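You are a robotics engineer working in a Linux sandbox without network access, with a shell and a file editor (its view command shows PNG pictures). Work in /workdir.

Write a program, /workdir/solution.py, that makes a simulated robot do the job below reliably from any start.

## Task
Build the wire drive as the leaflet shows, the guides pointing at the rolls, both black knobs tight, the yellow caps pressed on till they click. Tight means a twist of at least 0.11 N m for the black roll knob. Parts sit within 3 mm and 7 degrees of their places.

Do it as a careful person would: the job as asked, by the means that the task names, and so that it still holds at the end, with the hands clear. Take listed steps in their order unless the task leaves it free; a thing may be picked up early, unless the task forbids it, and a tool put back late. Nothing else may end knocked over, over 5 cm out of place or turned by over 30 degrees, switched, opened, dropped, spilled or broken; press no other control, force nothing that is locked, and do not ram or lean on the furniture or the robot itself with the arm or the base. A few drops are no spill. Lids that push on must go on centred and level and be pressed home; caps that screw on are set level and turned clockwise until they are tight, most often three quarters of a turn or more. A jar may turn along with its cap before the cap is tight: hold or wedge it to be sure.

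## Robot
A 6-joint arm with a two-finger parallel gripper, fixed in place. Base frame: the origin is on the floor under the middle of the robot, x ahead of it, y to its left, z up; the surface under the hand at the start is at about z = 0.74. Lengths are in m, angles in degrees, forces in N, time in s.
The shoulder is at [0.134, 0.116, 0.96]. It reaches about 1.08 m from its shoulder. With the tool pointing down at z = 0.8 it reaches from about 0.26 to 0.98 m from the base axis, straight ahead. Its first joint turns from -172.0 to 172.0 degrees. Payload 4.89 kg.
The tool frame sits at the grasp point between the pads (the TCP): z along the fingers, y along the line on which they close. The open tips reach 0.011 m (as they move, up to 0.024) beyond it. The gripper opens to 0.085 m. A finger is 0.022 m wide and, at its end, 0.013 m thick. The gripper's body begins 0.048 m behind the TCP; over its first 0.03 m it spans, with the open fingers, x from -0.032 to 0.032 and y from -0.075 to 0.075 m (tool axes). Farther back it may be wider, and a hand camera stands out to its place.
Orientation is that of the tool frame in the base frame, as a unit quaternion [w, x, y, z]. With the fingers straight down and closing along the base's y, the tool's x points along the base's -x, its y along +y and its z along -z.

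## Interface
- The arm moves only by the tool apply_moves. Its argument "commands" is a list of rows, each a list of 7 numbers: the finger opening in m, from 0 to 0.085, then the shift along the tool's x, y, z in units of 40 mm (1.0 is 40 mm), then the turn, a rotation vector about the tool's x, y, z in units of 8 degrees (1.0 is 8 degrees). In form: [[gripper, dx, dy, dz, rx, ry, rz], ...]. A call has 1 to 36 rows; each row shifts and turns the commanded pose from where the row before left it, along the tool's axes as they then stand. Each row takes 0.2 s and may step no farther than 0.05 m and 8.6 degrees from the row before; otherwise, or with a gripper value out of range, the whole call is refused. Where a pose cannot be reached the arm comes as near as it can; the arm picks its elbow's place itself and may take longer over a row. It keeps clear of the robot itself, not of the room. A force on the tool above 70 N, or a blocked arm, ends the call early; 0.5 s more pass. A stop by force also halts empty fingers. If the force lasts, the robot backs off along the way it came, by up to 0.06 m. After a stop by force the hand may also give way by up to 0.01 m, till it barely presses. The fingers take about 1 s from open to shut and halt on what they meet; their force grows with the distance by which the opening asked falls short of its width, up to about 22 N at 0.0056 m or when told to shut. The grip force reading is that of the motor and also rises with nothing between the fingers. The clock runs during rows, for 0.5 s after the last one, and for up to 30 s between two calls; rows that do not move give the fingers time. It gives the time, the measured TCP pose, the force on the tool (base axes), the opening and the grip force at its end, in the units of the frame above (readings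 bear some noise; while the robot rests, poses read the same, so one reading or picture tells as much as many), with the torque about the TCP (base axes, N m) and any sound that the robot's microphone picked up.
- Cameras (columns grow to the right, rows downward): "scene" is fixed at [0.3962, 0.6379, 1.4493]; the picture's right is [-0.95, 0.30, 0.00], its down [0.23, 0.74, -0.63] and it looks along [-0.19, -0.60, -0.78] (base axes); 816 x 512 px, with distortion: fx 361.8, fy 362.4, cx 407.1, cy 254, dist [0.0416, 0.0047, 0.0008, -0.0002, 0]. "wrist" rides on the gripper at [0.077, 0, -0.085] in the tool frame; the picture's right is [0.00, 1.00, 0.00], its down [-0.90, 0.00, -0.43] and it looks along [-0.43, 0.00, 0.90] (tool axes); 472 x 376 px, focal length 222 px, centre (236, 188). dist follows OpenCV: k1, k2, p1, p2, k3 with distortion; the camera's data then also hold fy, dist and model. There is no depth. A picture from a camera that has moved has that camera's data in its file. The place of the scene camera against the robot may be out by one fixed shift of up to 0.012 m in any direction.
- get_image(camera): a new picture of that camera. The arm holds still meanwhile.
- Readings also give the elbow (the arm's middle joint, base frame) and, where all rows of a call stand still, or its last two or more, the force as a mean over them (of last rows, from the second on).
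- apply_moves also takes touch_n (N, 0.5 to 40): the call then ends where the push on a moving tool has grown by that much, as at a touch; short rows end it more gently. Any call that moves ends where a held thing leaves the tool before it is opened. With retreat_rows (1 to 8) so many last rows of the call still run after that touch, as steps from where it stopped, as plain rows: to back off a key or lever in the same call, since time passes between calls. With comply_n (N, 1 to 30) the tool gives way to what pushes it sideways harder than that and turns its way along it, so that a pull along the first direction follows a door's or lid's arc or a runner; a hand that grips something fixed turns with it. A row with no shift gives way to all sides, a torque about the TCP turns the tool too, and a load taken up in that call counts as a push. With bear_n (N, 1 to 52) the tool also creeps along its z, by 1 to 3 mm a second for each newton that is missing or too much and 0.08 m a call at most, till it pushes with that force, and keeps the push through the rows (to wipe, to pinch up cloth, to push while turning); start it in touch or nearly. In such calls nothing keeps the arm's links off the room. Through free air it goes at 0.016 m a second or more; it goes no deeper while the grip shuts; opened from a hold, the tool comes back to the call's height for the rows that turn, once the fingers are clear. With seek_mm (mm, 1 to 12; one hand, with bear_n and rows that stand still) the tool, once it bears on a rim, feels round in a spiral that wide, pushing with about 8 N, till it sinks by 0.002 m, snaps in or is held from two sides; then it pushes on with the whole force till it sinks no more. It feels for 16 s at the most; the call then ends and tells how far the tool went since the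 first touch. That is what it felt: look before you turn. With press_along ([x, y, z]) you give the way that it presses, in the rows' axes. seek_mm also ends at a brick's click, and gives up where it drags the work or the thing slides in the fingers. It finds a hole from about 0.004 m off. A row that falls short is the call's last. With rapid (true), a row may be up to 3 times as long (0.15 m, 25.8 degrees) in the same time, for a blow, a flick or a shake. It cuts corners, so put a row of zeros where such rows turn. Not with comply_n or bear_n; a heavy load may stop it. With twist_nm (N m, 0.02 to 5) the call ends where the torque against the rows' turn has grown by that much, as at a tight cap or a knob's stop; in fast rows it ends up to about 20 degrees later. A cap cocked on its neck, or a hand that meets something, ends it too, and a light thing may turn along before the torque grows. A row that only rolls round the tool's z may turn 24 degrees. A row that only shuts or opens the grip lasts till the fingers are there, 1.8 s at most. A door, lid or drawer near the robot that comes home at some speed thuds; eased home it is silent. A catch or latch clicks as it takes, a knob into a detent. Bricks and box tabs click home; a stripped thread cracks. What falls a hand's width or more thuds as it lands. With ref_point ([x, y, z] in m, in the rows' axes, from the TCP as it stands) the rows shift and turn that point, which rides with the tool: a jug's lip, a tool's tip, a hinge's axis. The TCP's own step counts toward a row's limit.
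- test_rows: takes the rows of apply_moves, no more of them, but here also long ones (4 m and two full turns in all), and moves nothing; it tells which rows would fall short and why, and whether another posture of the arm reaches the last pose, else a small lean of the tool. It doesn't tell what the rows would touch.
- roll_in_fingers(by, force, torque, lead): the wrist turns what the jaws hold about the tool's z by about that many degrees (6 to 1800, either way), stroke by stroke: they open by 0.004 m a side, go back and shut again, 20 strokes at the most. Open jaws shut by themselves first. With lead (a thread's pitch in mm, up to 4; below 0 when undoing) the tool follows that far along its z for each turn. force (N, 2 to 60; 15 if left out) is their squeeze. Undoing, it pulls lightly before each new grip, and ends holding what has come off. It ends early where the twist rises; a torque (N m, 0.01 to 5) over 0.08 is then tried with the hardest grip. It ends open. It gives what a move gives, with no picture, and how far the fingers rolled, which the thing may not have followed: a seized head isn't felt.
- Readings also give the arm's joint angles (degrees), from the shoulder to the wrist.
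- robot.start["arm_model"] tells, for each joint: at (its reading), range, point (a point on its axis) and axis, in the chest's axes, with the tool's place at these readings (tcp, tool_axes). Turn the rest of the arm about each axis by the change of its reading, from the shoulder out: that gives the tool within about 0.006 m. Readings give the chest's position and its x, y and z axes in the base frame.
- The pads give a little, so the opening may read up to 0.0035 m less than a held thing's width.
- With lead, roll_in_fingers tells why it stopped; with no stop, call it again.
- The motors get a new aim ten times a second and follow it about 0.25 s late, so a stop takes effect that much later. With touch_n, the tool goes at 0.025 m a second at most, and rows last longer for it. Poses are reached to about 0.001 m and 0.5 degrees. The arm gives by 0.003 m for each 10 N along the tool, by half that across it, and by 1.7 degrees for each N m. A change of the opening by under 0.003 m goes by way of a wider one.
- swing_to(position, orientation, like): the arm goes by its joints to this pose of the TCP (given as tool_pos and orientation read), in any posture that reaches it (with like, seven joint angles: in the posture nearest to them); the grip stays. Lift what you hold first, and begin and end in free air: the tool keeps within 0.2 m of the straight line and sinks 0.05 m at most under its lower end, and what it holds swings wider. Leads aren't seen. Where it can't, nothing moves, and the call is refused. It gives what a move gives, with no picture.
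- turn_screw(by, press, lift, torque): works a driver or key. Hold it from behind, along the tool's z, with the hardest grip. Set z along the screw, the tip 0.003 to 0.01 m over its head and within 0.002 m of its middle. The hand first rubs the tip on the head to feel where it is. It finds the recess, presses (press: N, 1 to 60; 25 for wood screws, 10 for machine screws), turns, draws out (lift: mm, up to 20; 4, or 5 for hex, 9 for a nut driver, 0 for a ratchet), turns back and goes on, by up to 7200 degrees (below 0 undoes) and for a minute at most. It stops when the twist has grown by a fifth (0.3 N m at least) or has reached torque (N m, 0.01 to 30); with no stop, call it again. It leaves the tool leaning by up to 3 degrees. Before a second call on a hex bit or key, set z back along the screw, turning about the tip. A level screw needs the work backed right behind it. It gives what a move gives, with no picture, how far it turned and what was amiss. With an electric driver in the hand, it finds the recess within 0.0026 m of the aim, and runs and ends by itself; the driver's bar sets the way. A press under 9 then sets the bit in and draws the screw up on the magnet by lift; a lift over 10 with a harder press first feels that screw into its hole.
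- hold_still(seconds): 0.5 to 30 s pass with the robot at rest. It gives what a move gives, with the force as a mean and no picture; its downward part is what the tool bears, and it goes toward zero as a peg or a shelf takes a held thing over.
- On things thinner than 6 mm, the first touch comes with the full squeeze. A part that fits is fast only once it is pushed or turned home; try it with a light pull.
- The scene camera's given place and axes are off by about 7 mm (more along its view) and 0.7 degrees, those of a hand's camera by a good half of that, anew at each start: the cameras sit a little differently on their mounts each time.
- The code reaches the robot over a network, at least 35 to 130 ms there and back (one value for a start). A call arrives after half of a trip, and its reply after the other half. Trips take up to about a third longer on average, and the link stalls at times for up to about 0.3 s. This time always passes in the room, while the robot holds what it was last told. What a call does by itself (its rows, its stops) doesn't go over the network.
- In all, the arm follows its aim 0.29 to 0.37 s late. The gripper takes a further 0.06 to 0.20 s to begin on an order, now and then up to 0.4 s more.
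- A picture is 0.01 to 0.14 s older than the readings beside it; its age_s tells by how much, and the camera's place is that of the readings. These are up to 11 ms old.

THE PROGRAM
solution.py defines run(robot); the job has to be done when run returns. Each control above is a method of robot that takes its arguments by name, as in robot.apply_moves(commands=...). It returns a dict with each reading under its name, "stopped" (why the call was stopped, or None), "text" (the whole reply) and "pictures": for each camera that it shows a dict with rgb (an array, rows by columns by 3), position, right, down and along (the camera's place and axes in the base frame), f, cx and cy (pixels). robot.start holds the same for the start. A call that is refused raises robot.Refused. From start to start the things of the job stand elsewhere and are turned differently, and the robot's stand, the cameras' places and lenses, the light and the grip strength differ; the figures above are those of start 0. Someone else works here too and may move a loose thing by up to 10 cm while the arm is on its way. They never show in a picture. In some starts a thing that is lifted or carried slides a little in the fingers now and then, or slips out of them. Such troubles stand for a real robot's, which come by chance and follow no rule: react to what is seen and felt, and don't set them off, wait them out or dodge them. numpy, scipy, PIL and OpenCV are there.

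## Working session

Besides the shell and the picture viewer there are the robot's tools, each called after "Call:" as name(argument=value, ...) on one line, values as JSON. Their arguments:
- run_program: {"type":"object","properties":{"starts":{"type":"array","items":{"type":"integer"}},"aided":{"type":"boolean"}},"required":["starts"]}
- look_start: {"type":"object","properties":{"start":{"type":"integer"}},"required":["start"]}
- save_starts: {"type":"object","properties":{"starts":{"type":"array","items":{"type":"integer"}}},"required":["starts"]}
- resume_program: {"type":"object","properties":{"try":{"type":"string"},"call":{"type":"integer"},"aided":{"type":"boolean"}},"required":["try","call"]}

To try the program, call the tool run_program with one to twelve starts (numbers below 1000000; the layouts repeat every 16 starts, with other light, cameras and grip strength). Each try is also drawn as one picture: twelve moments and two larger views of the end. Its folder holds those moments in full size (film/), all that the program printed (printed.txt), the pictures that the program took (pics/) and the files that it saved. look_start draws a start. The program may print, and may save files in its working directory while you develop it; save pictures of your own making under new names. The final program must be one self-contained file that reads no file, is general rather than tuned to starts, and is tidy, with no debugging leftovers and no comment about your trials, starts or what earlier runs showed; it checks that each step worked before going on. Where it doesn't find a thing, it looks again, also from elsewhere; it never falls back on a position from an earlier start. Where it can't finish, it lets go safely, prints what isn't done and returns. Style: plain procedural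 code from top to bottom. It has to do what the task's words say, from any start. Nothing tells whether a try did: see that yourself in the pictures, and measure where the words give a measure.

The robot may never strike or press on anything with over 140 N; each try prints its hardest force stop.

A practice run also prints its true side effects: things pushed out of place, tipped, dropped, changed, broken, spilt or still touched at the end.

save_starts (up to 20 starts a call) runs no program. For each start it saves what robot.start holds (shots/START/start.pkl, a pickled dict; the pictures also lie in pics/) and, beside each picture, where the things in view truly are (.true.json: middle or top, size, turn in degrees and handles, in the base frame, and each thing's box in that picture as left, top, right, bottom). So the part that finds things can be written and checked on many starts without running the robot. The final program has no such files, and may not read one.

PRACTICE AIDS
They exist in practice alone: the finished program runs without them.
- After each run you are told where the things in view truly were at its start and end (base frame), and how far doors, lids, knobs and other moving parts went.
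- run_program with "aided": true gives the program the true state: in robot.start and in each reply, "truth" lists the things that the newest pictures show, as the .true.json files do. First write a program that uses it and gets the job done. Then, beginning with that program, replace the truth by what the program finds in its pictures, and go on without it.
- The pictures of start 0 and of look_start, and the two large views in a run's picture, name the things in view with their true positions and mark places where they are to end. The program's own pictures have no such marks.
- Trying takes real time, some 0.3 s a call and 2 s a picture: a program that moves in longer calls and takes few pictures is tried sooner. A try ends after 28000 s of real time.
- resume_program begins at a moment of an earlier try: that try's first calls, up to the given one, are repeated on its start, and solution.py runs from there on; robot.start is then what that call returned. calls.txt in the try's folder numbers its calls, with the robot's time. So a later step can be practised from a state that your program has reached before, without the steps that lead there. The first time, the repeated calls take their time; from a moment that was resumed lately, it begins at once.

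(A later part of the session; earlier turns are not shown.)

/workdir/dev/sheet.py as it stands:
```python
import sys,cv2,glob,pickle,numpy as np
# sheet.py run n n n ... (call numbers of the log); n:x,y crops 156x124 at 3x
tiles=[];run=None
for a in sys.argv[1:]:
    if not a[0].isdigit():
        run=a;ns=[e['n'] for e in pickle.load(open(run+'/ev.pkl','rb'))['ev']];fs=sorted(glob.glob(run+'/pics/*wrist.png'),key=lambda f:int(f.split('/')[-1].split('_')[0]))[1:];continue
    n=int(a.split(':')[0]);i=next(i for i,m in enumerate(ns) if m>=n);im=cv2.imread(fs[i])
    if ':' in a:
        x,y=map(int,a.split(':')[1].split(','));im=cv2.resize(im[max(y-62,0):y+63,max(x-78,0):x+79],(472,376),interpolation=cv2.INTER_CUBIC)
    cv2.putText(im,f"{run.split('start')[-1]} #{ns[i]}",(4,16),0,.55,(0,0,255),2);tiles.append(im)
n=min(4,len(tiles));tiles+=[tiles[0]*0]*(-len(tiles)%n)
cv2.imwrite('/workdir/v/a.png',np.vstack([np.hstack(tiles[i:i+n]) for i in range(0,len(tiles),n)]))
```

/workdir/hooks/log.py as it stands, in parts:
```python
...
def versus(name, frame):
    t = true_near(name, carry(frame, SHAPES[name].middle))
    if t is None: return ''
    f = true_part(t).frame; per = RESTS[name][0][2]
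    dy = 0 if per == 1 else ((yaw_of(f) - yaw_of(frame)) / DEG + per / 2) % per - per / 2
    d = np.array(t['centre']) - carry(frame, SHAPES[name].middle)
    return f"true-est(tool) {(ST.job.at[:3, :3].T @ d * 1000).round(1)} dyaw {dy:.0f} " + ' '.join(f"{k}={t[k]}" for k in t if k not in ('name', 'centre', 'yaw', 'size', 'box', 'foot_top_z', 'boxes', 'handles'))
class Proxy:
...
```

Call:
run_program(starts=[111,112,113,114,116,118,119,120,121,122,125,126], aided=true)

```text
start 111: the program ran to its end; ended at 1021 s after 372 calls; force stops 0; side effects: none; picture: runs/022_start111/film.png
truly, at the start (base frame, m): small pinion middle [0.346, 0.289, 0.75], turned 14.0 degrees; guide block middle [0.242, 0.614, 0.756], turned -140.0 degrees; blue inlet guide middle [0.349, 0.69, 0.747], turned -36.0 degrees; brass outlet guide middle [0.671, 0.315, 0.747], turned 69.0 degrees; large gear middle [0.263, 0.437, 0.751], turned -51.0 degrees; feed roll middle [0.075, 0.567, 0.746], turned 19.0 degrees; red pressure arm middle [0.48, 0.571, 0.749], turned -69.0 degrees; orange tensioner middle [0.796, 0.292, 0.747], turned 78.0 degrees; large gear middle [0.684, 0.024, 0.751], turned -116.0 degrees; feed roll middle [0.573, 0.242, 0.746], turned 176.0 degrees; green pressure arm middle [0.61, 0.488, 0.749], turned -32.0 degrees; orange tensioner middle [0.745, 0.068, 0.747], turned -32.0 degrees; black roll knob middle [0.161, 0.59, 0.749], turned 51.0 degrees; yellow pivot cap middle [0.129, 0.618, 0.747], turned -131.0 degrees; black roll knob middle [0.58, 0.13, 0.749], turned -29.0 degrees; yellow pivot cap middle [0.87, 0.177, 0.747], turned -109.0 degrees
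truly, at the end (base frame, m): small pinion middle [0.381, 0.338, 0.822], turned 2.0 degrees; guide block middle [0.409, 0.366, 0.828], turned 135.0 degrees; blue inlet guide middle [0.35, 0.426, 0.828], turned 135.0 degrees; brass outlet guide middle [0.468, 0.307, 0.828], turned -45.0 degrees; large gear middle [0.418, 0.331, 0.823], turned -85.0 degrees; feed roll middle [0.418, 0.331, 0.828], turned -85.0 degrees; red pressure arm middle [0.396, 0.419, 0.832], turned -44.0 degrees; orange tensioner middle [0.512, 0.371, 0.83], turned 45.0 degrees; large gear middle [0.373, 0.376, 0.823], turned -151.0 degrees; feed roll middle [0.373, 0.375, 0.828], turned 119.0 degrees; green pressure arm middle [0.461, 0.353, 0.832], turned -47.0 degrees; orange tensioner middle [0.413, 0.47, 0.83], turned 45.0 degrees; black roll knob middle [0.373, 0.376, 0.844], turned -17.0 degrees; yellow pivot cap middle [0.43, 0.41, 0.846], turned -166.0 degrees; black roll knob middle [0.419, 0.331, 0.844], turned 64.0 degrees; yellow pivot cap middle [0.453, 0.387, 0.846], turned -142.0 degrees
The wire drive is built.

start 112: the program ran to its end; ended at 1353 s after 518 calls; force stops 0; side effects: none; picture: runs/022_start112/film.png
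truly, at the start (base frame, m): small pinion middle [0.543, 0.121, 0.75], turned -98.0 degrees; guide block middle [0.526, 0.182, 0.756], turned 26.0 degrees; blue inlet guide middle [0.845, 0.141, 0.747], turned 168.0 degrees; brass outlet guide middle [0.77, -0.167, 0.747], turned -81.0 degrees; large gear middle [0.807, 0.029, 0.751], turned -55.0 degrees; feed roll middle [0.605, 0.306, 0.746], turned -50.0 degrees; red pressure arm middle [0.704, 0.24, 0.749], turned 32.0 degrees; orange tensioner middle [0.694, -0.315, 0.747], turned 23.0 degrees; large gear middle [0.821, -0.073, 0.751], turned -70.0 degrees; feed roll middle [0.552, -0.237, 0.746], turned 30.0 degrees; green pressure arm middle [0.673, -0.186, 0.749], turned 70.0 degrees; orange tensioner middle [0.885, -0.115, 0.747], turned 88.0 degrees; black roll knob middle [0.671, 0.368, 0.749], turned 170.0 degrees; yellow pivot cap middle [0.569, 0.396, 0.747], turned 51.0 degrees; black roll knob middle [0.695, -0.379, 0.749], turned 150.0 degrees; yellow pivot cap middle [0.779, -0.295, 0.747], turned -38.0 degrees
truly, at the end (base frame, m): small pinion middle [0.609, 0.02, 0.822], turned -109.0 degrees; guide block middle [0.649, 0.02, 0.828], turned -90.0 degrees; blue inlet guide middle [0.648, 0.104, 0.828], turned 90.0 degrees; brass outlet guide middle [0.649, -0.064, 0.828], turned -90.0 degrees; large gear middle [0.63, -0.013, 0.823], turned -122.0 degrees; feed roll middle [0.63, 0.052, 0.828], turned -73.0 degrees; red pressure arm middle [0.675, 0.067, 0.832], turned -88.0 degrees; orange tensioner middle [0.724, -0.05, 0.83], turned 0.0 degrees; large gear middle [0.63, 0.052, 0.823], turned -148.0 degrees; feed roll middle [0.63, -0.013, 0.828], turned 1.0 degrees; green pressure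 arm middle [0.676, -0.027, 0.832], turned -91.0 degrees; orange tensioner middle [0.724, 0.09, 0.83], turned 0.0 degrees; black roll knob middle [0.63, -0.012, 0.844], turned -167.0 degrees; yellow pivot cap middle [0.694, 0.036, 0.846], turned 13.0 degrees; black roll knob middle [0.63, 0.052, 0.844], turned 168.0 degrees; yellow pivot cap middle [0.694, 0.004, 0.846], turned -56.0 degrees
Setback: the brass guide did not go into its seat
Setback: the arm was stopped on its way: stopped in row 11: the held thing left the tool; the commanded pose is now the measured one
Setback: the arm was stopped on its way: stopped in row 28: the held thing left the tool; the commanded pose is now the measured one
Setback: the knob has slid in the fingers
The wire drive is built.

start 113: the program ran to its end; ended at 1217 s after 447 calls; force stops 0; side effects: none; picture: runs/022_start113/film.png
truly, at the start (base frame, m): small pinion middle [0.254, 0.701, 0.75], turned 97.0 degrees; guide block middle [0.546, 0.737, 0.756], turned -127.0 degrees; blue inlet guide middle [0.454, 0.716, 0.747], turned 88.0 degrees; brass outlet guide middle [0.728, 0.515, 0.747], turned 133.0 degrees; large gear middle [0.367, 0.674, 0.751], turned 173.0 degrees; feed roll middle [0.184, 0.894, 0.746], turned 71.0 degrees; red pressure arm middle [0.404, 0.846, 0.749], turned -138.0 degrees; orange tensioner middle [0.7, 0.604, 0.747], turned -49.0 degrees; large gear middle [0.597, 0.418, 0.751], turned 128.0 degrees; feed roll middle [0.852, 0.251, 0.746], turned -133.0 degrees; green pressure arm middle [0.864, 0.425, 0.749], turned -53.0 degrees; orange tensioner middle [0.797, 0.189, 0.747], turned 153.0 degrees; black roll knob middle [0.123, 0.786, 0.749], turned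 151.0 degrees; yellow pivot cap middle [0.333, 0.733, 0.747], turned 120.0 degrees; black roll knob middle [0.709, 0.341, 0.749], turned 124.0 degrees; yellow pivot cap middle [0.907, 0.284, 0.747], turned -29.0 degrees
truly, at the end (base frame, m): small pinion middle [0.487, 0.515, 0.822], turned 71.0 degrees; guide block middle [0.515, 0.544, 0.828], turned -45.0 degrees; blue inlet guide middle [0.456, 0.602, 0.828], turned 135.0 degrees; brass outlet guide middle [0.574, 0.484, 0.828], turned -45.0 degrees; large gear middle [0.479, 0.553, 0.823], turned -54.0 degrees; feed roll middle [0.525, 0.508, 0.828], turned -32.0 degrees; red pressure arm middle [0.502, 0.596, 0.832], turned -44.0 degrees; orange tensioner middle [0.618, 0.548, 0.83], turned 45.0 degrees; large gear middle [0.525, 0.508, 0.823], turned 133.0 degrees; feed roll middle [0.479, 0.552, 0.828], turned -91.0 degrees; green pressure arm middle [0.567, 0.529, 0.832], turned -47.0 degrees; orange tensioner middle [0.519, 0.647, 0.83], turned 45.0 degrees; black roll knob middle [0.479, 0.553, 0.844], turned 91.0 degrees; yellow pivot cap middle [0.536, 0.587, 0.846], turned 109.0 degrees; black roll knob middle [0.525, 0.508, 0.844], turned -164.0 degrees; yellow pivot cap middle [0.559, 0.564, 0.846], turned -42.0 degrees
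Setback: the fingers did not shut on the roll
The wire drive is built.

start 114: the program ran to its end; ended at 1108 s after 404 calls; force stops 0; side effects: none; picture: runs/022_start114/film.png
truly, at the start (base frame, m): small pinion middle [0.209, 0.681, 0.75], turned 94.0 degrees; guide block middle [0.258, 0.767, 0.756], turned -15.0 degrees; blue inlet guide middle [0.236, 0.818, 0.747], turned -146.0 degrees; brass outlet guide middle [0.589, 0.607, 0.747], turned 134.0 degrees; large gear middle [0.353, 0.898, 0.751], turned 101.0 degrees; feed roll middle [0.02, 0.747, 0.746], turned -32.0 degrees; red pressure arm middle [0.51, 0.694, 0.749], turned 152.0 degrees; orange tensioner middle [0.582, 0.546, 0.747], turned 134.0 degrees; large gear middle [0.643, 0.293, 0.751], turned 93.0 degrees; feed roll middle [0.549, 0.21, 0.746], turned -27.0 degrees; green pressure arm middle [0.44, 0.386, 0.749], turned -54.0 degrees; orange tensioner middle [0.744, 0.451, 0.747], turned 95.0 degrees; black roll knob middle [0.141, 0.773, 0.749], turned -156.0 degrees; yellow pivot cap middle [0.1, 0.825, 0.747], turned 37.0 degrees; black roll knob middle [0.524, 0.346, 0.749], turned -114.0 degrees; yellow pivot cap middle [0.645, 0.484, 0.747], turned -147.0 degrees
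truly, at the end (base frame, m): small pinion middle [0.31, 0.551, 0.822], turned 55.0 degrees; guide block middle [0.338, 0.579, 0.828], turned -45.0 degrees; blue inlet guide middle [0.279, 0.638, 0.828], turned 136.0 degrees; brass outlet guide middle [0.397, 0.519, 0.828], turned -45.0 degrees; large gear middle [0.348, 0.544, 0.823], turned 2.0 degrees; feed roll middle [0.303, 0.588, 0.828], turned 19.0 degrees; red pressure arm middle [0.324, 0.631, 0.832], turned -43.0 degrees; orange tensioner middle [0.342, 0.682, 0.83], turned 46.0 degrees; large gear middle [0.303, 0.588, 0.823], turned -154.0 degrees; feed roll middle [0.347, 0.544, 0.828], turned 89.0 degrees; green pressure arm middle [0.39, 0.565, 0.832], turned -46.0 degrees; orange tensioner middle [0.442, 0.583, 0.83], turned 45.0 degrees; black roll knob middle [0.348, 0.543, 0.844], turned -153.0 degrees; yellow pivot cap middle [0.382, 0.6, 0.846], turned 52.0 degrees; black roll knob middle [0.303, 0.588, 0.844], turned -100.0 degrees; yellow pivot cap middle [0.359, 0.622, 0.846], turned -122.0 degrees
The wire drive is built.

start 116: the program ran to its end; ended at 1166 s after 431 calls; force stops 0; side effects: none; picture: runs/022_start116/film.png
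truly, at the start (base frame, m): small pinion middle [0.447, -0.255, 0.75], turned 49.0 degrees; guide block middle [0.763, -0.232, 0.756], turned 59.0 degrees; blue inlet guide middle [0.654, -0.151, 0.747], turned -29.0 degrees; brass outlet guide middle [0.633, -0.457, 0.747], turned 90.0 degrees; large gear middle [0.657, 0.059, 0.751], turned 153.0 degrees; feed roll middle [0.47, 0.119, 0.746], turned -44.0 degrees; red pressure arm middle [0.545, -0.118, 0.749], turned -49.0 degrees; orange tensioner middle [0.752, -0.465, 0.747], turned 85.0 degrees; large gear middle [0.466, -0.492, 0.751], turned 152.0 degrees; feed roll middle [0.442, -0.725, 0.746], turned 16.0 degrees; green pressure arm middle [0.804, -0.741, 0.749], turned 3.0 degrees; orange tensioner middle [0.76, -0.657, 0.747], turned -20.0 degrees; black roll knob middle [0.49, 0.003, 0.749], turned -71.0 degrees; yellow pivot cap middle [0.586, -0.009, 0.747], turned -173.0 degrees; black roll knob middle [0.632, -0.684, 0.749], turned 44.0 degrees; yellow pivot cap middle [0.495, -0.663, 0.747], turned 75.0 degrees
truly, at the end (base frame, m): small pinion middle [0.509, -0.33, 0.822], turned 9.0 degrees; guide block middle [0.548, -0.33, 0.828], turned 90.0 degrees; blue inlet guide middle [0.548, -0.246, 0.828], turned 90.0 degrees; brass outlet guide middle [0.548, -0.414, 0.828], turned -90.0 degrees; large gear middle [0.53, -0.298, 0.823], turned 75.0 degrees; feed roll middle [0.53, -0.361, 0.828], turned -117.0 degrees; red pressure arm middle [0.576, -0.283, 0.832], turned -89.0 degrees; orange tensioner middle [0.624, -0.26, 0.83], turned 1.0 degrees; large gear middle [0.53, -0.362, 0.823], turned 135.0 degrees; feed roll middle [0.53, -0.298, 0.828], turned -6.0 degrees; green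 pressure arm middle [0.576, -0.377, 0.832], turned -91.0 degrees; orange tensioner middle [0.624, -0.4, 0.83], turned 0.0 degrees; black roll knob middle [0.53, -0.298, 0.844], turned -93.0 degrees; yellow pivot cap middle [0.594, -0.346, 0.846], turned 158.0 degrees; black roll knob middle [0.53, -0.362, 0.844], turned 30.0 degrees; yellow pivot cap middle [0.594, -0.314, 0.846], turned 105.0 degrees
Setback: the roll has slid in the fingers
Setback: the tensioner is no longer where it was seen
The wire drive is built.

start 118: the program ran to its end; ended at 1096 s after 410 calls; force stops 0; side effects: none; picture: runs/022_start118/film.png
truly, at the start (base frame, m): small pinion middle [0.218, 0.8, 0.75], turned -169.0 degrees; guide block middle [0.408, 0.753, 0.756], turned 132.0 degrees; blue inlet guide middle [0.357, 0.793, 0.747], turned 114.0 degrees; brass outlet guide middle [0.722, 0.508, 0.747], turned -159.0 degrees; large gear middle [0.337, 0.882, 0.751], turned -176.0 degrees; feed roll middle [0.19, 0.667, 0.746], turned -34.0 degrees; red pressure arm middle [0.511, 0.697, 0.749], turned 61.0 degrees; orange tensioner middle [0.741, 0.357, 0.747], turned 8.0 degrees; large gear middle [0.682, 0.446, 0.751], turned 40.0 degrees; feed roll middle [0.578, 0.281, 0.746], turned -16.0 degrees; green pressure arm middle [0.474, 0.401, 0.749], turned 81.0 degrees; orange tensioner middle [0.663, 0.227, 0.747], turned -152.0 degrees; black roll knob middle [0.178, 0.852, 0.749], turned 119.0 degrees; yellow pivot cap middle [0.256, 0.881, 0.747], turned -127.0 degrees; black roll knob middle [0.599, 0.437, 0.749], turned 26.0 degrees; yellow pivot cap middle [0.76, 0.284, 0.747], turned -54.0 degrees
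truly, at the end (base frame, m): small pinion middle [0.381, 0.551, 0.822], turned 166.0 degrees; guide block middle [0.409, 0.579, 0.828], turned 134.0 degrees; blue inlet guide middle [0.35, 0.638, 0.828], turned 135.0 degrees; brass outlet guide middle [0.469, 0.52, 0.828], turned -45.0 degrees; large gear middle [0.418, 0.543, 0.823], turned 85.0 degrees; feed roll middle [0.373, 0.589, 0.828], turned -61.0 degrees; red pressure arm middle [0.395, 0.631, 0.832], turned -44.0 degrees; orange tensioner middle [0.512, 0.583, 0.83], turned 45.0 degrees; large gear middle [0.373, 0.588, 0.823], turned 134.0 degrees; feed roll middle [0.419, 0.543, 0.828], turned -70.0 degrees; green pressure arm middle [0.461, 0.565, 0.832], turned -47.0 degrees; orange tensioner middle [0.413, 0.682, 0.83], turned 45.0 degrees; black roll knob middle [0.373, 0.588, 0.844], turned 62.0 degrees; yellow pivot cap middle [0.453, 0.6, 0.846], turned -113.0 degrees; black roll knob middle [0.419, 0.543, 0.844], turned 74.0 degrees; yellow pivot cap middle [0.43, 0.622, 0.846], turned -19.0 degrees
The wire drive is built.

start 119: the program ran to its end; ended at 1529 s after 564 calls; force stops 0; side effects: none; picture: runs/022_start119/film.png
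truly, at the start (base frame, m): small pinion middle [0.221, 0.673, 0.75], turned 168.0 degrees; guide block middle [0.299, 0.777, 0.756], turned 37.0 degrees; blue inlet guide middle [0.516, 0.81, 0.747], turned -85.0 degrees; brass outlet guide middle [0.651, 0.527, 0.747], turned 112.0 degrees; large gear middle [0.286, 0.56, 0.751], turned 46.0 degrees; feed roll middle [0.232, 0.803, 0.746], turned 33.0 degrees; red pressure arm middle [0.414, 0.715, 0.749], turned 108.0 degrees; orange tensioner middle [0.533, 0.657, 0.747], turned 44.0 degrees; large gear middle [0.525, 0.403, 0.751], turned -152.0 degrees; feed roll middle [0.622, 0.232, 0.746], turned 177.0 degrees; green pressure arm middle [0.875, 0.307, 0.749], turned -171.0 degrees; orange tensioner middle [0.575, 0.465, 0.747], turned -66.0 degrees; black roll knob middle [0.109, 0.769, 0.749], turned -66.0 degrees; yellow pivot cap middle [0.35, 0.76, 0.747], turned -158.0 degrees; black roll knob middle [0.635, 0.383, 0.749], turned -146.0 degrees; yellow pivot cap middle [0.717, 0.504, 0.747], turned -123.0 degrees
truly, at the end (base frame, m): small pinion middle [0.416, 0.515, 0.822], turned 144.0 degrees; guide block middle [0.445, 0.544, 0.828], turned -45.0 degrees; blue inlet guide middle [0.385, 0.603, 0.828], turned 135.0 degrees; brass outlet guide middle [0.503, 0.484, 0.828], turned -45.0 degrees; large gear middle [0.454, 0.507, 0.823], turned -36.0 degrees; feed roll middle [0.409, 0.552, 0.828], turned 81.0 degrees; red pressure arm middle [0.43, 0.595, 0.832], turned -43.0 degrees; orange tensioner middle [0.548, 0.547, 0.83], turned 44.0 degrees; large gear middle [0.408, 0.553, 0.823], turned 2.0 degrees; feed roll middle [0.454, 0.508, 0.828], turned -149.0 degrees; green pressure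 arm middle [0.497, 0.53, 0.832], turned -46.0 degrees; orange tensioner middle [0.449, 0.646, 0.83], turned 45.0 degrees; black roll knob middle [0.454, 0.508, 0.844], turned -71.0 degrees; yellow pivot cap middle [0.488, 0.564, 0.846], turned 147.0 degrees; black roll knob middle [0.409, 0.553, 0.844], turned -155.0 degrees; yellow pivot cap middle [0.465, 0.587, 0.846], turned -119.0 degrees
Setback: the knob has slid in the fingers
Setback: the arm was stopped on its way: stopped in row 15: the held thing left the tool; the commanded pose is now the measured one
Setback: the arm was stopped on its way: stopped in row 7: the held thing left the tool; the commanded pose is now the measured one
Setback: the arm was stopped on its way: stopped in row 8: the held thing left the tool; the commanded pose is now the measured one
Setback: the arm was stopped on its way: stopped in row 8: the held thing left the tool; the commanded pose is now the measured one
The wire drive is built.

start 120: the program ran to its end; ended at 1173 s after 459 calls; force stops 0; side effects: none; picture: runs/022_start120/film.png
truly, at the start (base frame, m): small pinion middle [0.802, -0.516, 0.75], turned -67.0 degrees; guide block middle [0.831, -0.287, 0.756], turned 38.0 degrees; blue inlet guide middle [0.774, -0.419, 0.747], turned 23.0 degrees; brass outlet guide middle [0.596, -0.833, 0.747], turned -119.0 degrees; large gear middle [0.965, -0.366, 0.751], turned -16.0 degrees; feed roll middle [0.882, -0.075, 0.746], turned -37.0 degrees; red pressure arm middle [0.639, -0.298, 0.749], turned -121.0 degrees; orange tensioner middle [0.544, -0.579, 0.747], turned 48.0 degrees; large gear middle [0.54, -0.709, 0.751], turned 64.0 degrees; feed roll middle [0.374, -0.603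, 0.746], turned 131.0 degrees; green pressure arm middle [0.457, -0.53, 0.749], turned -11.0 degrees; orange tensioner middle [0.461, -0.777, 0.747], turned -18.0 degrees; black roll knob middle [0.729, -0.186, 0.749], turned 101.0 degrees; yellow pivot cap middle [0.891, -0.242, 0.747], turned -143.0 degrees; black roll knob middle [0.318, -0.707, 0.749], turned -64.0 degrees; yellow pivot cap middle [0.22, -0.704, 0.747], turned -85.0 degrees
truly, at the end (base frame, m): small pinion middle [0.586, -0.416, 0.822], turned -78.0 degrees; guide block middle [0.614, -0.444, 0.828], turned 45.0 degrees; blue inlet guide middle [0.673, -0.385, 0.828], turned 45.0 degrees; brass outlet guide middle [0.555, -0.504, 0.828], turned -135.0 degrees; large gear middle [0.578, -0.454, 0.823], turned -125.0 degrees; feed roll middle [0.578, -0.454, 0.828], turned -72.0 degrees; red pressure arm middle [0.667, -0.431, 0.832], turned -133.0 degrees; orange tensioner middle [0.718, -0.448, 0.83], turned -45.0 degrees; large gear middle [0.624, -0.408, 0.823], turned 159.0 degrees; feed roll middle [0.624, -0.408, 0.828], turned -125.0 degrees; green pressure arm middle [0.6, -0.497, 0.832], turned -136.0 degrees; orange tensioner middle [0.619, -0.547, 0.83], turned -45.0 degrees; black roll knob middle [0.578, -0.454, 0.844], turned 103.0 degrees; yellow pivot cap middle [0.635, -0.488, 0.846], turned -156.0 degrees; black roll knob middle [0.624, -0.409, 0.844], turned -53.0 degrees; yellow pivot cap middle [0.658, -0.465, 0.846], turned -42.0 degrees
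Setback: the gear is no longer where it was seen
The wire drive is built.

start 121: the program ran to its end; ended at 1078 s after 336 calls; force stops 0; side effects: none; picture: runs/022_start121/film.png
truly, at the start (base frame, m): small pinion middle [0.618, -0.063, 0.75], turned -148.0 degrees; guide block middle [0.836, 0.188, 0.756], turned -135.0 degrees; blue inlet guide middle [0.851, -0.072, 0.747], turned 42.0 degrees; brass outlet guide middle [0.641, -0.346, 0.747], turned 93.0 degrees; large gear middle [0.806, -0.27, 0.751], turned -46.0 degrees; feed roll middle [0.743, -0.009, 0.746], turned -125.0 degrees; red pressure arm middle [0.777, -0.131, 0.749], turned 2.0 degrees; orange tensioner middle [0.378, -0.476, 0.747], turned 0.0 degrees; large gear middle [0.396, -0.329, 0.751], turned -136.0 degrees; feed roll middle [0.28, -0.388, 0.746], turned -124.0 degrees; green pressure arm middle [0.511, -0.363, 0.749], turned 107.0 degrees; orange tensioner middle [0.415, -0.22, 0.747], turned -51.0 degrees; black roll knob middle [0.71, 0.072, 0.749], turned 171.0 degrees; yellow pivot cap middle [0.972, 0.055, 0.747], turned -30.0 degrees; black roll knob middle [0.278, -0.49, 0.749], turned -178.0 degrees; yellow pivot cap middle [0.502, -0.484, 0.747], turned -21.0 degrees
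truly, at the end (base frame, m): small pinion middle [0.551, -0.169, 0.822], turned 123.0 degrees; guide block middle [0.579, -0.196, 0.828], turned -135.0 degrees; blue inlet guide middle [0.851, -0.072, 0.747], turned 42.0 degrees; brass outlet guide middle [0.641, -0.346, 0.747], turned 93.0 degrees; large gear middle [0.806, -0.27, 0.751], turned -46.0 degrees; feed roll middle [0.743, -0.009, 0.746], turned -125.0 degrees; red pressure arm middle [0.777, -0.131, 0.749], turned 2.0 degrees; orange tensioner middle [0.378, -0.476, 0.747], turned 0.0 degrees; large gear middle [0.588, -0.161, 0.823], turned -48.0 degrees; feed roll middle [0.28, -0.388, 0.746], turned -124.0 degrees; green pressure arm middle [0.511, -0.363, 0.749], turned 107.0 degrees; orange tensioner middle [0.415, -0.22, 0.747], turned -51.0 degrees; black roll knob middle [0.71, 0.072, 0.749], turned 171.0 degrees; yellow pivot cap middle [0.972, 0.055, 0.747], turned -30.0 degrees; black roll knob middle [0.278, -0.49, 0.749], turned -178.0 degrees; yellow pivot cap middle [0.502, -0.484, 0.747], turned -21.0 degrees
Setback: the fingers did not shut on the gear
Setback: the gear was not found
Stopped, as row 5 steps farther than a row can; nothing moved. Not fitted: gear, roll, roll, blue guide, brass guide, knob, knob, red arm, green arm, tensioner, tensioner, cap, cap

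start 122: the program ran to its end; ended at 1112 s after 423 calls; force stops 0; side effects: none; picture: runs/022_start122/film.png
truly, at the start (base frame, m): small pinion middle [0.203, 0.509, 0.75], turned -14.0 degrees; guide block middle [0.352, 0.804, 0.756], turned 94.0 degrees; blue inlet guide middle [0.232, 0.658, 0.747], turned -111.0 degrees; brass outlet guide middle [0.633, 0.346, 0.747], turned 149.0 degrees; large gear middle [0.165, 0.575, 0.751], turned 152.0 degrees; feed roll middle [0.097, 0.641, 0.746], turned 130.0 degrees; red pressure arm middle [0.526, 0.559, 0.749], turned -20.0 degrees; orange tensioner middle [0.35, 0.312, 0.747], turned -19.0 degrees; large gear middle [0.444, 0.32, 0.751], turned 15.0 degrees; feed roll middle [0.58, 0.264, 0.746], turned 158.0 degrees; green pressure arm middle [0.555, 0.454, 0.749], turned -128.0 degrees; orange tensioner middle [0.709, 0.392, 0.747], turned 52.0 degrees; black roll knob middle [0.062, 0.776, 0.749], turned 144.0 degrees; black roll knob middle [0.524, 0.18, 0.749], turned 99.0 degrees; yellow pivot cap middle [0.636, 0.09, 0.747], turned -152.0 degrees
truly, at the end (base frame, m): small pinion middle [0.345, 0.445, 0.822], turned -8.0 degrees; guide block middle [0.374, 0.473, 0.828], turned 136.0 degrees; blue inlet guide middle [0.314, 0.532, 0.828], turned 135.0 degrees; brass outlet guide middle [0.433, 0.414, 0.828], turned -45.0 degrees; large gear middle [0.338, 0.482, 0.823], turned -157.0 degrees; feed roll middle [0.338, 0.481, 0.828], turned 172.0 degrees; red pressure arm middle [0.36, 0.525, 0.832], turned -44.0 degrees; orange tensioner middle [0.378, 0.576, 0.83], turned 45.0 degrees; large gear middle [0.384, 0.437, 0.823], turned 11.0 degrees; feed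 roll middle [0.384, 0.438, 0.828], turned 119.0 degrees; green pressure arm middle [0.426, 0.459, 0.832], turned -46.0 degrees; orange tensioner middle [0.477, 0.477, 0.83], turned 45.0 degrees; black roll knob middle [0.383, 0.437, 0.844], turned 146.0 degrees; yellow pivot cap middle [0.417, 0.494, 0.846], turned 9.0 degrees; black roll knob middle [0.338, 0.482, 0.844], turned 106.0 degrees; yellow pivot cap middle [0.395, 0.516, 0.846], turned -106.0 degrees
Setback: the fingers met something beside the green arm
The wire drive is built.

start 125: the program ran to its end; ended at 1117 s after 393 calls; force stops 0; side effects: none; picture: runs/022_start125/film.png
truly, at the start (base frame, m): small pinion middle [0.184, 0.495, 0.75], turned 167.0 degrees; guide block middle [0.174, 0.654, 0.756], turned 139.0 degrees; blue inlet guide middle [0.281, 0.741, 0.747], turned 121.0 degrees; brass outlet guide middle [0.526, 0.463, 0.747], turned 77.0 degrees; large gear middle [0.25, 0.84, 0.751], turned -39.0 degrees; feed roll middle [-0.059, 0.673, 0.746], turned 83.0 degrees; red pressure arm middle [0.086, 0.62, 0.749], turned -77.0 degrees; orange tensioner middle [0.584, 0.2, 0.747], turned 42.0 degrees; large gear middle [0.515, 0.368, 0.751], turned -52.0 degrees; feed roll middle [0.467, 0.148, 0.746], turned -41.0 degrees; green pressure arm middle [0.436, 0.267, 0.749], turned -103.0 degrees; orange tensioner middle [0.644, 0.258, 0.747], turned -88.0 degrees; black roll knob middle [0.038, 0.786, 0.749], turned -9.0 degrees; yellow pivot cap middle [0.221, 0.678, 0.747], turned 110.0 degrees; black roll knob middle [0.555, 0.258, 0.749], turned -16.0 degrees; yellow pivot cap middle [0.6, 0.403, 0.747], turned 39.0 degrees
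truly, at the end (base frame, m): small pinion middle [0.31, 0.409, 0.822], turned 132.0 degrees; guide block middle [0.338, 0.437, 0.828], turned 135.0 degrees; blue inlet guide middle [0.28, 0.497, 0.828], turned 135.0 degrees; brass outlet guide middle [0.397, 0.378, 0.828], turned -45.0 degrees; large gear middle [0.348, 0.401, 0.823], turned -146.0 degrees; feed roll middle [0.348, 0.401, 0.828], turned -38.0 degrees; red pressure arm middle [0.325, 0.49, 0.832], turned -44.0 degrees; orange tensioner middle [0.342, 0.541, 0.83], turned 45.0 degrees; large gear middle [0.303, 0.447, 0.823], turned 53.0 degrees; feed roll middle [0.303, 0.447, 0.828], turned 71.0 degrees; green pressure arm middle [0.391, 0.424, 0.832], turned -46.0 degrees; orange tensioner middle [0.442, 0.442, 0.83], turned 45.0 degrees; black roll knob middle [0.348, 0.402, 0.844], turned -12.0 degrees; yellow pivot cap middle [0.359, 0.481, 0.846], turned 84.0 degrees; black roll knob middle [0.303, 0.447, 0.844], turned -5.0 degrees; yellow pivot cap middle [0.382, 0.458, 0.846], turned 94.0 degrees
Setback: the fingers did not shut on the pinion
The wire drive is built.

start 126: the program ran to its end; ended at 1243 s after 456 calls; force stops 0; side effects: none; picture: runs/022_start126/film.png
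truly, at the start (base frame, m): small pinion middle [0.462, 0.126, 0.75], turned -32.0 degrees; guide block middle [0.443, 0.298, 0.756], turned -177.0 degrees; blue inlet guide middle [0.713, 0.222, 0.747], turned -26.0 degrees; brass outlet guide middle [0.642, -0.326, 0.747], turned -148.0 degrees; large gear middle [0.718, 0.352, 0.751], turned -58.0 degrees; feed roll middle [0.54, 0.22, 0.746], turned -79.0 degrees; red pressure arm middle [0.712, 0.075, 0.749], turned -103.0 degrees; orange tensioner middle [0.717, -0.409, 0.747], turned -67.0 degrees; large gear middle [0.507, -0.125, 0.751], turned 143.0 degrees; feed roll middle [0.507, -0.387, 0.746], turned 103.0 degrees; green pressure arm middle [0.703, -0.123, 0.749], turned -145.0 degrees; orange tensioner middle [0.61, -0.147, 0.747], turned 112.0 degrees; black roll knob middle [0.542, 0.274, 0.749], turned -10.0 degrees; yellow pivot cap middle [0.588, 0.333, 0.747], turned -95.0 degrees; black roll knob middle [0.551, -0.292, 0.749], turned -122.0 degrees; yellow pivot cap middle [0.632, -0.206, 0.747], turned 7.0 degrees
truly, at the end (base frame, m): small pinion middle [0.509, 0.02, 0.822], turned -128.0 degrees; guide block middle [0.549, 0.02, 0.828], turned 90.0 degrees; blue inlet guide middle [0.549, 0.104, 0.828], turned 90.0 degrees; brass outlet guide middle [0.548, -0.064, 0.828], turned -90.0 degrees; large gear middle [0.53, -0.012, 0.823], turned -150.0 degrees; feed roll middle [0.531, -0.012, 0.828], turned -175.0 degrees; red pressure arm middle [0.575, 0.066, 0.832], turned -88.0 degrees; orange tensioner middle [0.624, 0.09, 0.83], turned 0.0 degrees; large gear middle [0.53, 0.052, 0.823], turned 142.0 degrees; feed roll middle [0.531, 0.052, 0.828], turned 73.0 degrees;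 green pressure arm middle [0.576, -0.026, 0.832], turned -92.0 degrees; orange tensioner middle [0.624, -0.05, 0.83], turned 0.0 degrees; black roll knob middle [0.53, 0.052, 0.844], turned -59.0 degrees; yellow pivot cap middle [0.594, 0.004, 0.846], turned -155.0 degrees; black roll knob middle [0.53, -0.012, 0.844], turned -49.0 degrees; yellow pivot cap middle [0.594, 0.036, 0.846], turned 27.0 degrees
Setback: the arm was stopped on its way: stopped in row 9: the held thing left the tool; the commanded pose is now the measured one
Setback: the gear has slid in the fingers
Setback: the fingers did not shut on the roll
The wire drive is built.
```

```bash
cd /workdir; grep -v survey runs/022_start121/log.txt | sed -n '/DONE gear/,$p' | sed -E 's/ +/ /g; s/true-est\(tool\)/T/' | cut -c1-190 | head -40; grep -h -B4 -E "did not shut|met something|did not go" runs/022_start1{12,13,22,25,26}/log.txt | sed -E 's/ +/ /g; s/true-est\(tool\)/T/; s/stopped in row ([0-9]+): the force.*/r\1 touch/' | cut -c1-190
```

```text
 328.2 #125 DONE gear cpu 116
 341.1 #129 inspect gear [-109. 231.] f0.60 s0.43 c0.00 v1.00 q7.0 -> None 
 366.3 #137 inspect gear [-109. 232.] f0.54 s0.46 c0.01 v1.00 q6.4 -> None 
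 382.4 #141 inspect gear [-109. 231.] f0.62 s0.50 c0.00 v1.00 q8.9 -> None 
 397.8 #145 inspect gear [-110. 230.] f0.49 s0.42 c0.01 v1.00 q4.8 -> None 
 410.6 #149 inspect gear [-109. 230.] f0.47 s0.47 c0.00 v1.00 q5.2 -> None 
 426.8 #153 inspect gear [-108. 231.] f0.44 s0.42 c0.00 v1.00 q4.2 -> None 
 489.0 #171 inspect gear [-109. 232.] f0.44 s0.37 c0.13 v0.99 q3.7 -> None 
 532.8 #185 inspect gear [-109. 230.] f0.53 s0.44 c0.00 v1.00 q6.5 -> None 
 582.7 #199 inspect gear [-110. 232.] f0.31 s0.37 c0.04 v0.93 q2.9 -> None 
 594.7 #203 !! locate the gear was not found 
 622.5 #215 STRAY gear False None [-117. 116. 16.] s0.04 sc-0.20 lean123 
 665.5 #227 EXAM gear False None [-109. 231. -62.] s0.40 sc-0.15 lean0 
 665.5 #227 inspect gear [-109. 230.] f0.66 s0.44 c0.00 v1.00 q8.4 -> None 
 726.4 #243 EXAM gear False None [-109. 231. -63.] s0.39 sc0.13 lean0 
 726.4 #243 inspect gear [-110. 232.] f0.61 s0.46 c0.05 v0.52 q1.9 -> None 
 776.9 #256 EXAM gear False None [-110. 231. -63.] s0.40 sc0.06 lean0 
 776.9 #256 inspect gear [-110. 230.] f0.42 s0.48 c0.00 v1.00 q6.3 -> None 
 822.5 #268 EXAM gear False None [-177. -190. -48.] s0.04 sc-0.47 lean89 
 822.5 #268 inspect gear* [-178. -190.] f0.64 s0.56 c0.00 v0.50 q2.4 -> None 
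 856.0 #278 EXAM gear False None [-110. 231. -63.] s0.40 sc0.05 lean0 
 856.0 #278 inspect gear [-108. 230.] f0.41 s0.36 c0.01 v0.78 q2.0 -> None 
 905.9 #290 EXAM gear False None [-110. 231. -61.] s0.40 sc0.10 lean2 
 905.9 #290 inspect gear [-109. 230.] f0.47 s0.46 c0.00 v1.00 q5.0 -> None 
 953.4 #302 EXAM gear False None [-109. 231. -63.] s0.40 sc0.07 lean1 
 953.4 #302 inspect gear [-108. 230.] f0.49 s0.41 c0.00 v1.00 q5.1 -> None 
1044.1 #326 EXAM gear False None [-109. 231. -63.] s0.39 sc-0.12 lean0 
1044.1 #326 inspect gear [-109. 230.] f0.48 s0.39 c0.00 v1.00 q4.7 -> None 
 333.7 #175 hold slid 0.5 turned 0.1 s0.40 op14.4 T [ 0.1 -0.2 -0.4] dyaw 1 tilt=0
 338.0 #178 hold slid 0.2 turned 0.5 s0.50 op14.4 T [ 0.2 -0.3 -0.7] dyaw 1 tilt=0
 343.7 #183 apply_moves {'touch_n': 4} uv [117. 19. 38.] op 0.0144 F [-1.0, -1.3, -0.5] r8 touch
 349.1 #184 laid [-0.6 4.7] [-0.4 1. 3.6 -0.2 0.6 0.3]
 349.1 #184 !! lower_into the brass guide did not go into its seat 
--
 229.8 #107 inspect roll [-483. 32.] f0.60 s0.74 c0.00 v1.00 q13.7 -> roll [-482. 32.] f0.59 s0.67 c0.00 v1.00 q12.4 T [-0.5 0.1 -0.3] dyaw 0 tilt=0
 229.8 #107 grip final lean0 t0 w37 o51 m17
 233.2 #109 follow True T [-0.9 -0.1 -0.3] dyaw 0 tilt=0
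 242.7 #115 hold slid 0.1 turned 0.0 s0.03 op0.1 T [-88.1 3.9 -0.3] dyaw 0 tilt=0
 247.3 #117 !! grasp the fingers did not shut on the roll 0.0001
--
 853.9 #289 inspect green arm [143. 134.] f0.80 s0.66 c0.01 v1.00 q12.9 -> green arm [143. 133.] f0.82 s0.69 c0.00 v1.00 q12.9 T [0.5 1.6 0.1] dyaw -0 tilt=0
 853.9 #289 grip final lean0 t0 w14 o22 m3
 861.1 #291 follow True T [-0.5 -1.7 0.1] dyaw -1 tilt=0
 866.5 #296 apply_moves {'touch_n': 8} uv [157. 121. -9.] op 0.0228 F [-0.7, -0.4, 5.2] r2 touch
 870.6 #298 !! grasp the fingers met something beside the green arm 
--
 122.5 #48 inspect pinion [-150. -50.] f0.62 s0.69 c0.00 v1.00 q11.6 -> pinion [-150. -50.] f0.52 s0.54 c0.00 v1.00 q9.1 T [0.7 0.1 0.4] dyaw 0 tilt=0
 122.5 #48 grip final lean0 t0 w16 o30 m14
 127.2 #50 follow True T [ 1.4 -0.3 0.4] dyaw 0 tilt=0
 134.9 #55 hold slid 0.4 turned 0.0 s0.08 op0.2 T [23.9 60.6 -0.2] dyaw 0 tilt=0
 138.8 #57 !! grasp the fingers did not shut on the pinion 0.0002
--
 327.0 #156 inspect roll [-199. 9.] f0.67 s0.81 c0.00 v1.00 q14.3 -> roll [-200. 10.] f0.60 s0.66 c0.00 v1.00 q12.7 T [1.2 0.2 0.1] dyaw 0 tilt=0
 327.0 #156 grip final lean0 t0 w37 o51 m16
 331.9 #158 follow True T [0.7 1.1 0.1] dyaw 0 tilt=0
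 340.9 #164 hold slid 0.1 turned 0.0 s0.05 op0.1 T [ 7.4 62.1 0. ] dyaw 0 tilt=0
 345.1 #166 !! grasp the fingers did not shut on the roll 0.0001
```

```bash
cd /workdir && grep -v survey runs/022_start121/log.txt | sed -n '/DONE pinion/,/DONE gear/p' | sed -E 's/ +/ /g; s/true-est\(tool\)/T/' | cut -c1-150 | head -20; cat dev/dbg.py; python3 dev/sheet.py runs/022_start121 129 221 223 225
```

```text
 231.4 #82 DONE pinion cpu 90
 234.9 #84 inspect gear [-110. 230.] f0.59 s0.41 c0.00 v1.00 q6.8 -> None 
 249.5 #88 inspect gear [-110. 230.] f0.58 s0.42 c0.00 v1.00 q6.6 -> None 
 263.4 #92 inspect gear [223. -18.] f0.65 s0.41 c0.00 v1.00 q7.1 -> gear [223. -18.] f0.45 s0.58 c0.00 v1.00 q8.3 T [-1.6 -0. -1.3] dyaw 0 tilt=0
 263.4 #92 grip final lean0 t0 w18 o32 m17
 266.6 #94 follow True T [-2. -0. -1.3] dyaw 0 tilt=0
 272.6 #98 hold slid 0.4 turned 0.0 s0.05 op0.0 T [ 65.9 -16.9 -1.3] dyaw 0 tilt=0
 276.3 #100 !! grasp the fingers did not shut on the gear 0.0
 278.4 #102 inspect gear [223. -18.] f0.45 s0.05 c0.00 v1.00 q0.2 -> None 
 291.4 #106 inspect gear [-110. 230.] f0.62 s0.39 c0.00 v1.00 q7.2 -> None 
 303.9 #110 inspect gear [222. -87.] f0.59 s0.43 c0.00 v1.00 q6.9 -> gear [221. -87.] f0.52 s0.52 c0.00 v1.00 q8.6 T [-1.5 -0.1 -1.3] dyaw 0 tilt=0
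 303.9 #110 grip final lean0 t0 w18 o32 m17
 307.1 #112 follow True T [-1. -0.2 -1.3] dyaw 0 tilt=0
 313.0 #116 hold slid 0.4 turned 0.0 s0.39 op17.4 T [-1.1 -0.1 -1. ] dyaw 0 tilt=0
 319.2 #119 hold slid 0.5 turned 1.6 s0.37 op17.4 T [ 0.1 -0.7 -1.7] dyaw 0 tilt=0
 322.0 #122 apply_moves {'touch_n': 4} uv [-32. 1. 35.] op 0.0174 F [0.3, 1.2, 0.1] stopped in row 8: the force on the tool changed by as much as was 
 324.5 #122 lowered [-0. -0.2 -0.4 -1.3 -1. -0.1]
 328.2 #125 SEAT gear True s0.37 mm1.4 [-0.3 0.5 0.3 0.1] T [ 0.4 -0.6 -1.3] dyaw 0 tilt=0
 328.2 #125 DONE gear cpu 116
exec(open('/workdir/dev/data.py').read())
_id=identify;tiles=[]
def identify(job,picture,evidence,blob):
    r=_id(job,picture,evidence,blob);ys,xs=np.nonzero(blob)
    if r and r.fill>.1: sharpen(picture,r);print('   blob',blob.sum(),(int(xs.mean()),int(ys.mean())),r.name,r.upright,f"f{r.fill:.2f} c{r.clutter:.2f} v{r.seen:.2f} s{r.support:.2f}",(carry(inv(job.drive),middle_of(r))*1000).round())
    return r
for a in sys.argv[1:]:
    if not a[0].isdigit(): run=a;continue
    job,e=event(run,int(a.split(':')[0]));pic=e['pic']();print(e['n'],e['tags'][-3:])
    if ':' in a: job.lost={a.split(':')[1]}
    P=find_parts(job,pic)
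    T=[t for t in true_parts(e['truth']) if t.frame[2,3]<.8]
    ev=evidence_in(pic)['any'][BORDER:-BORDER,BORDER:-BORDER]
    im=overlay(pic,[(p.shape,inv(pic.camera)@p.frame) for p in P],z=2)
    for t in T:
        for q in outline(pic,t.shape,inv(pic.camera)@t.frame)[1]: cv2.circle(im,(int(q[0]*2+.5),int(q[1]*2+.5)),0,(255,255,0),-1)
    tiles.append(np.hstack([im,cv2.cvtColor(cv2.resize(np.uint8(np.clip(ev,-1,1)*127+128),None,fx=2,fy=2),cv2.COLOR_GRAY2BGR)]))
cv2.imwrite('v/a.png',np.vstack(tiles))
```

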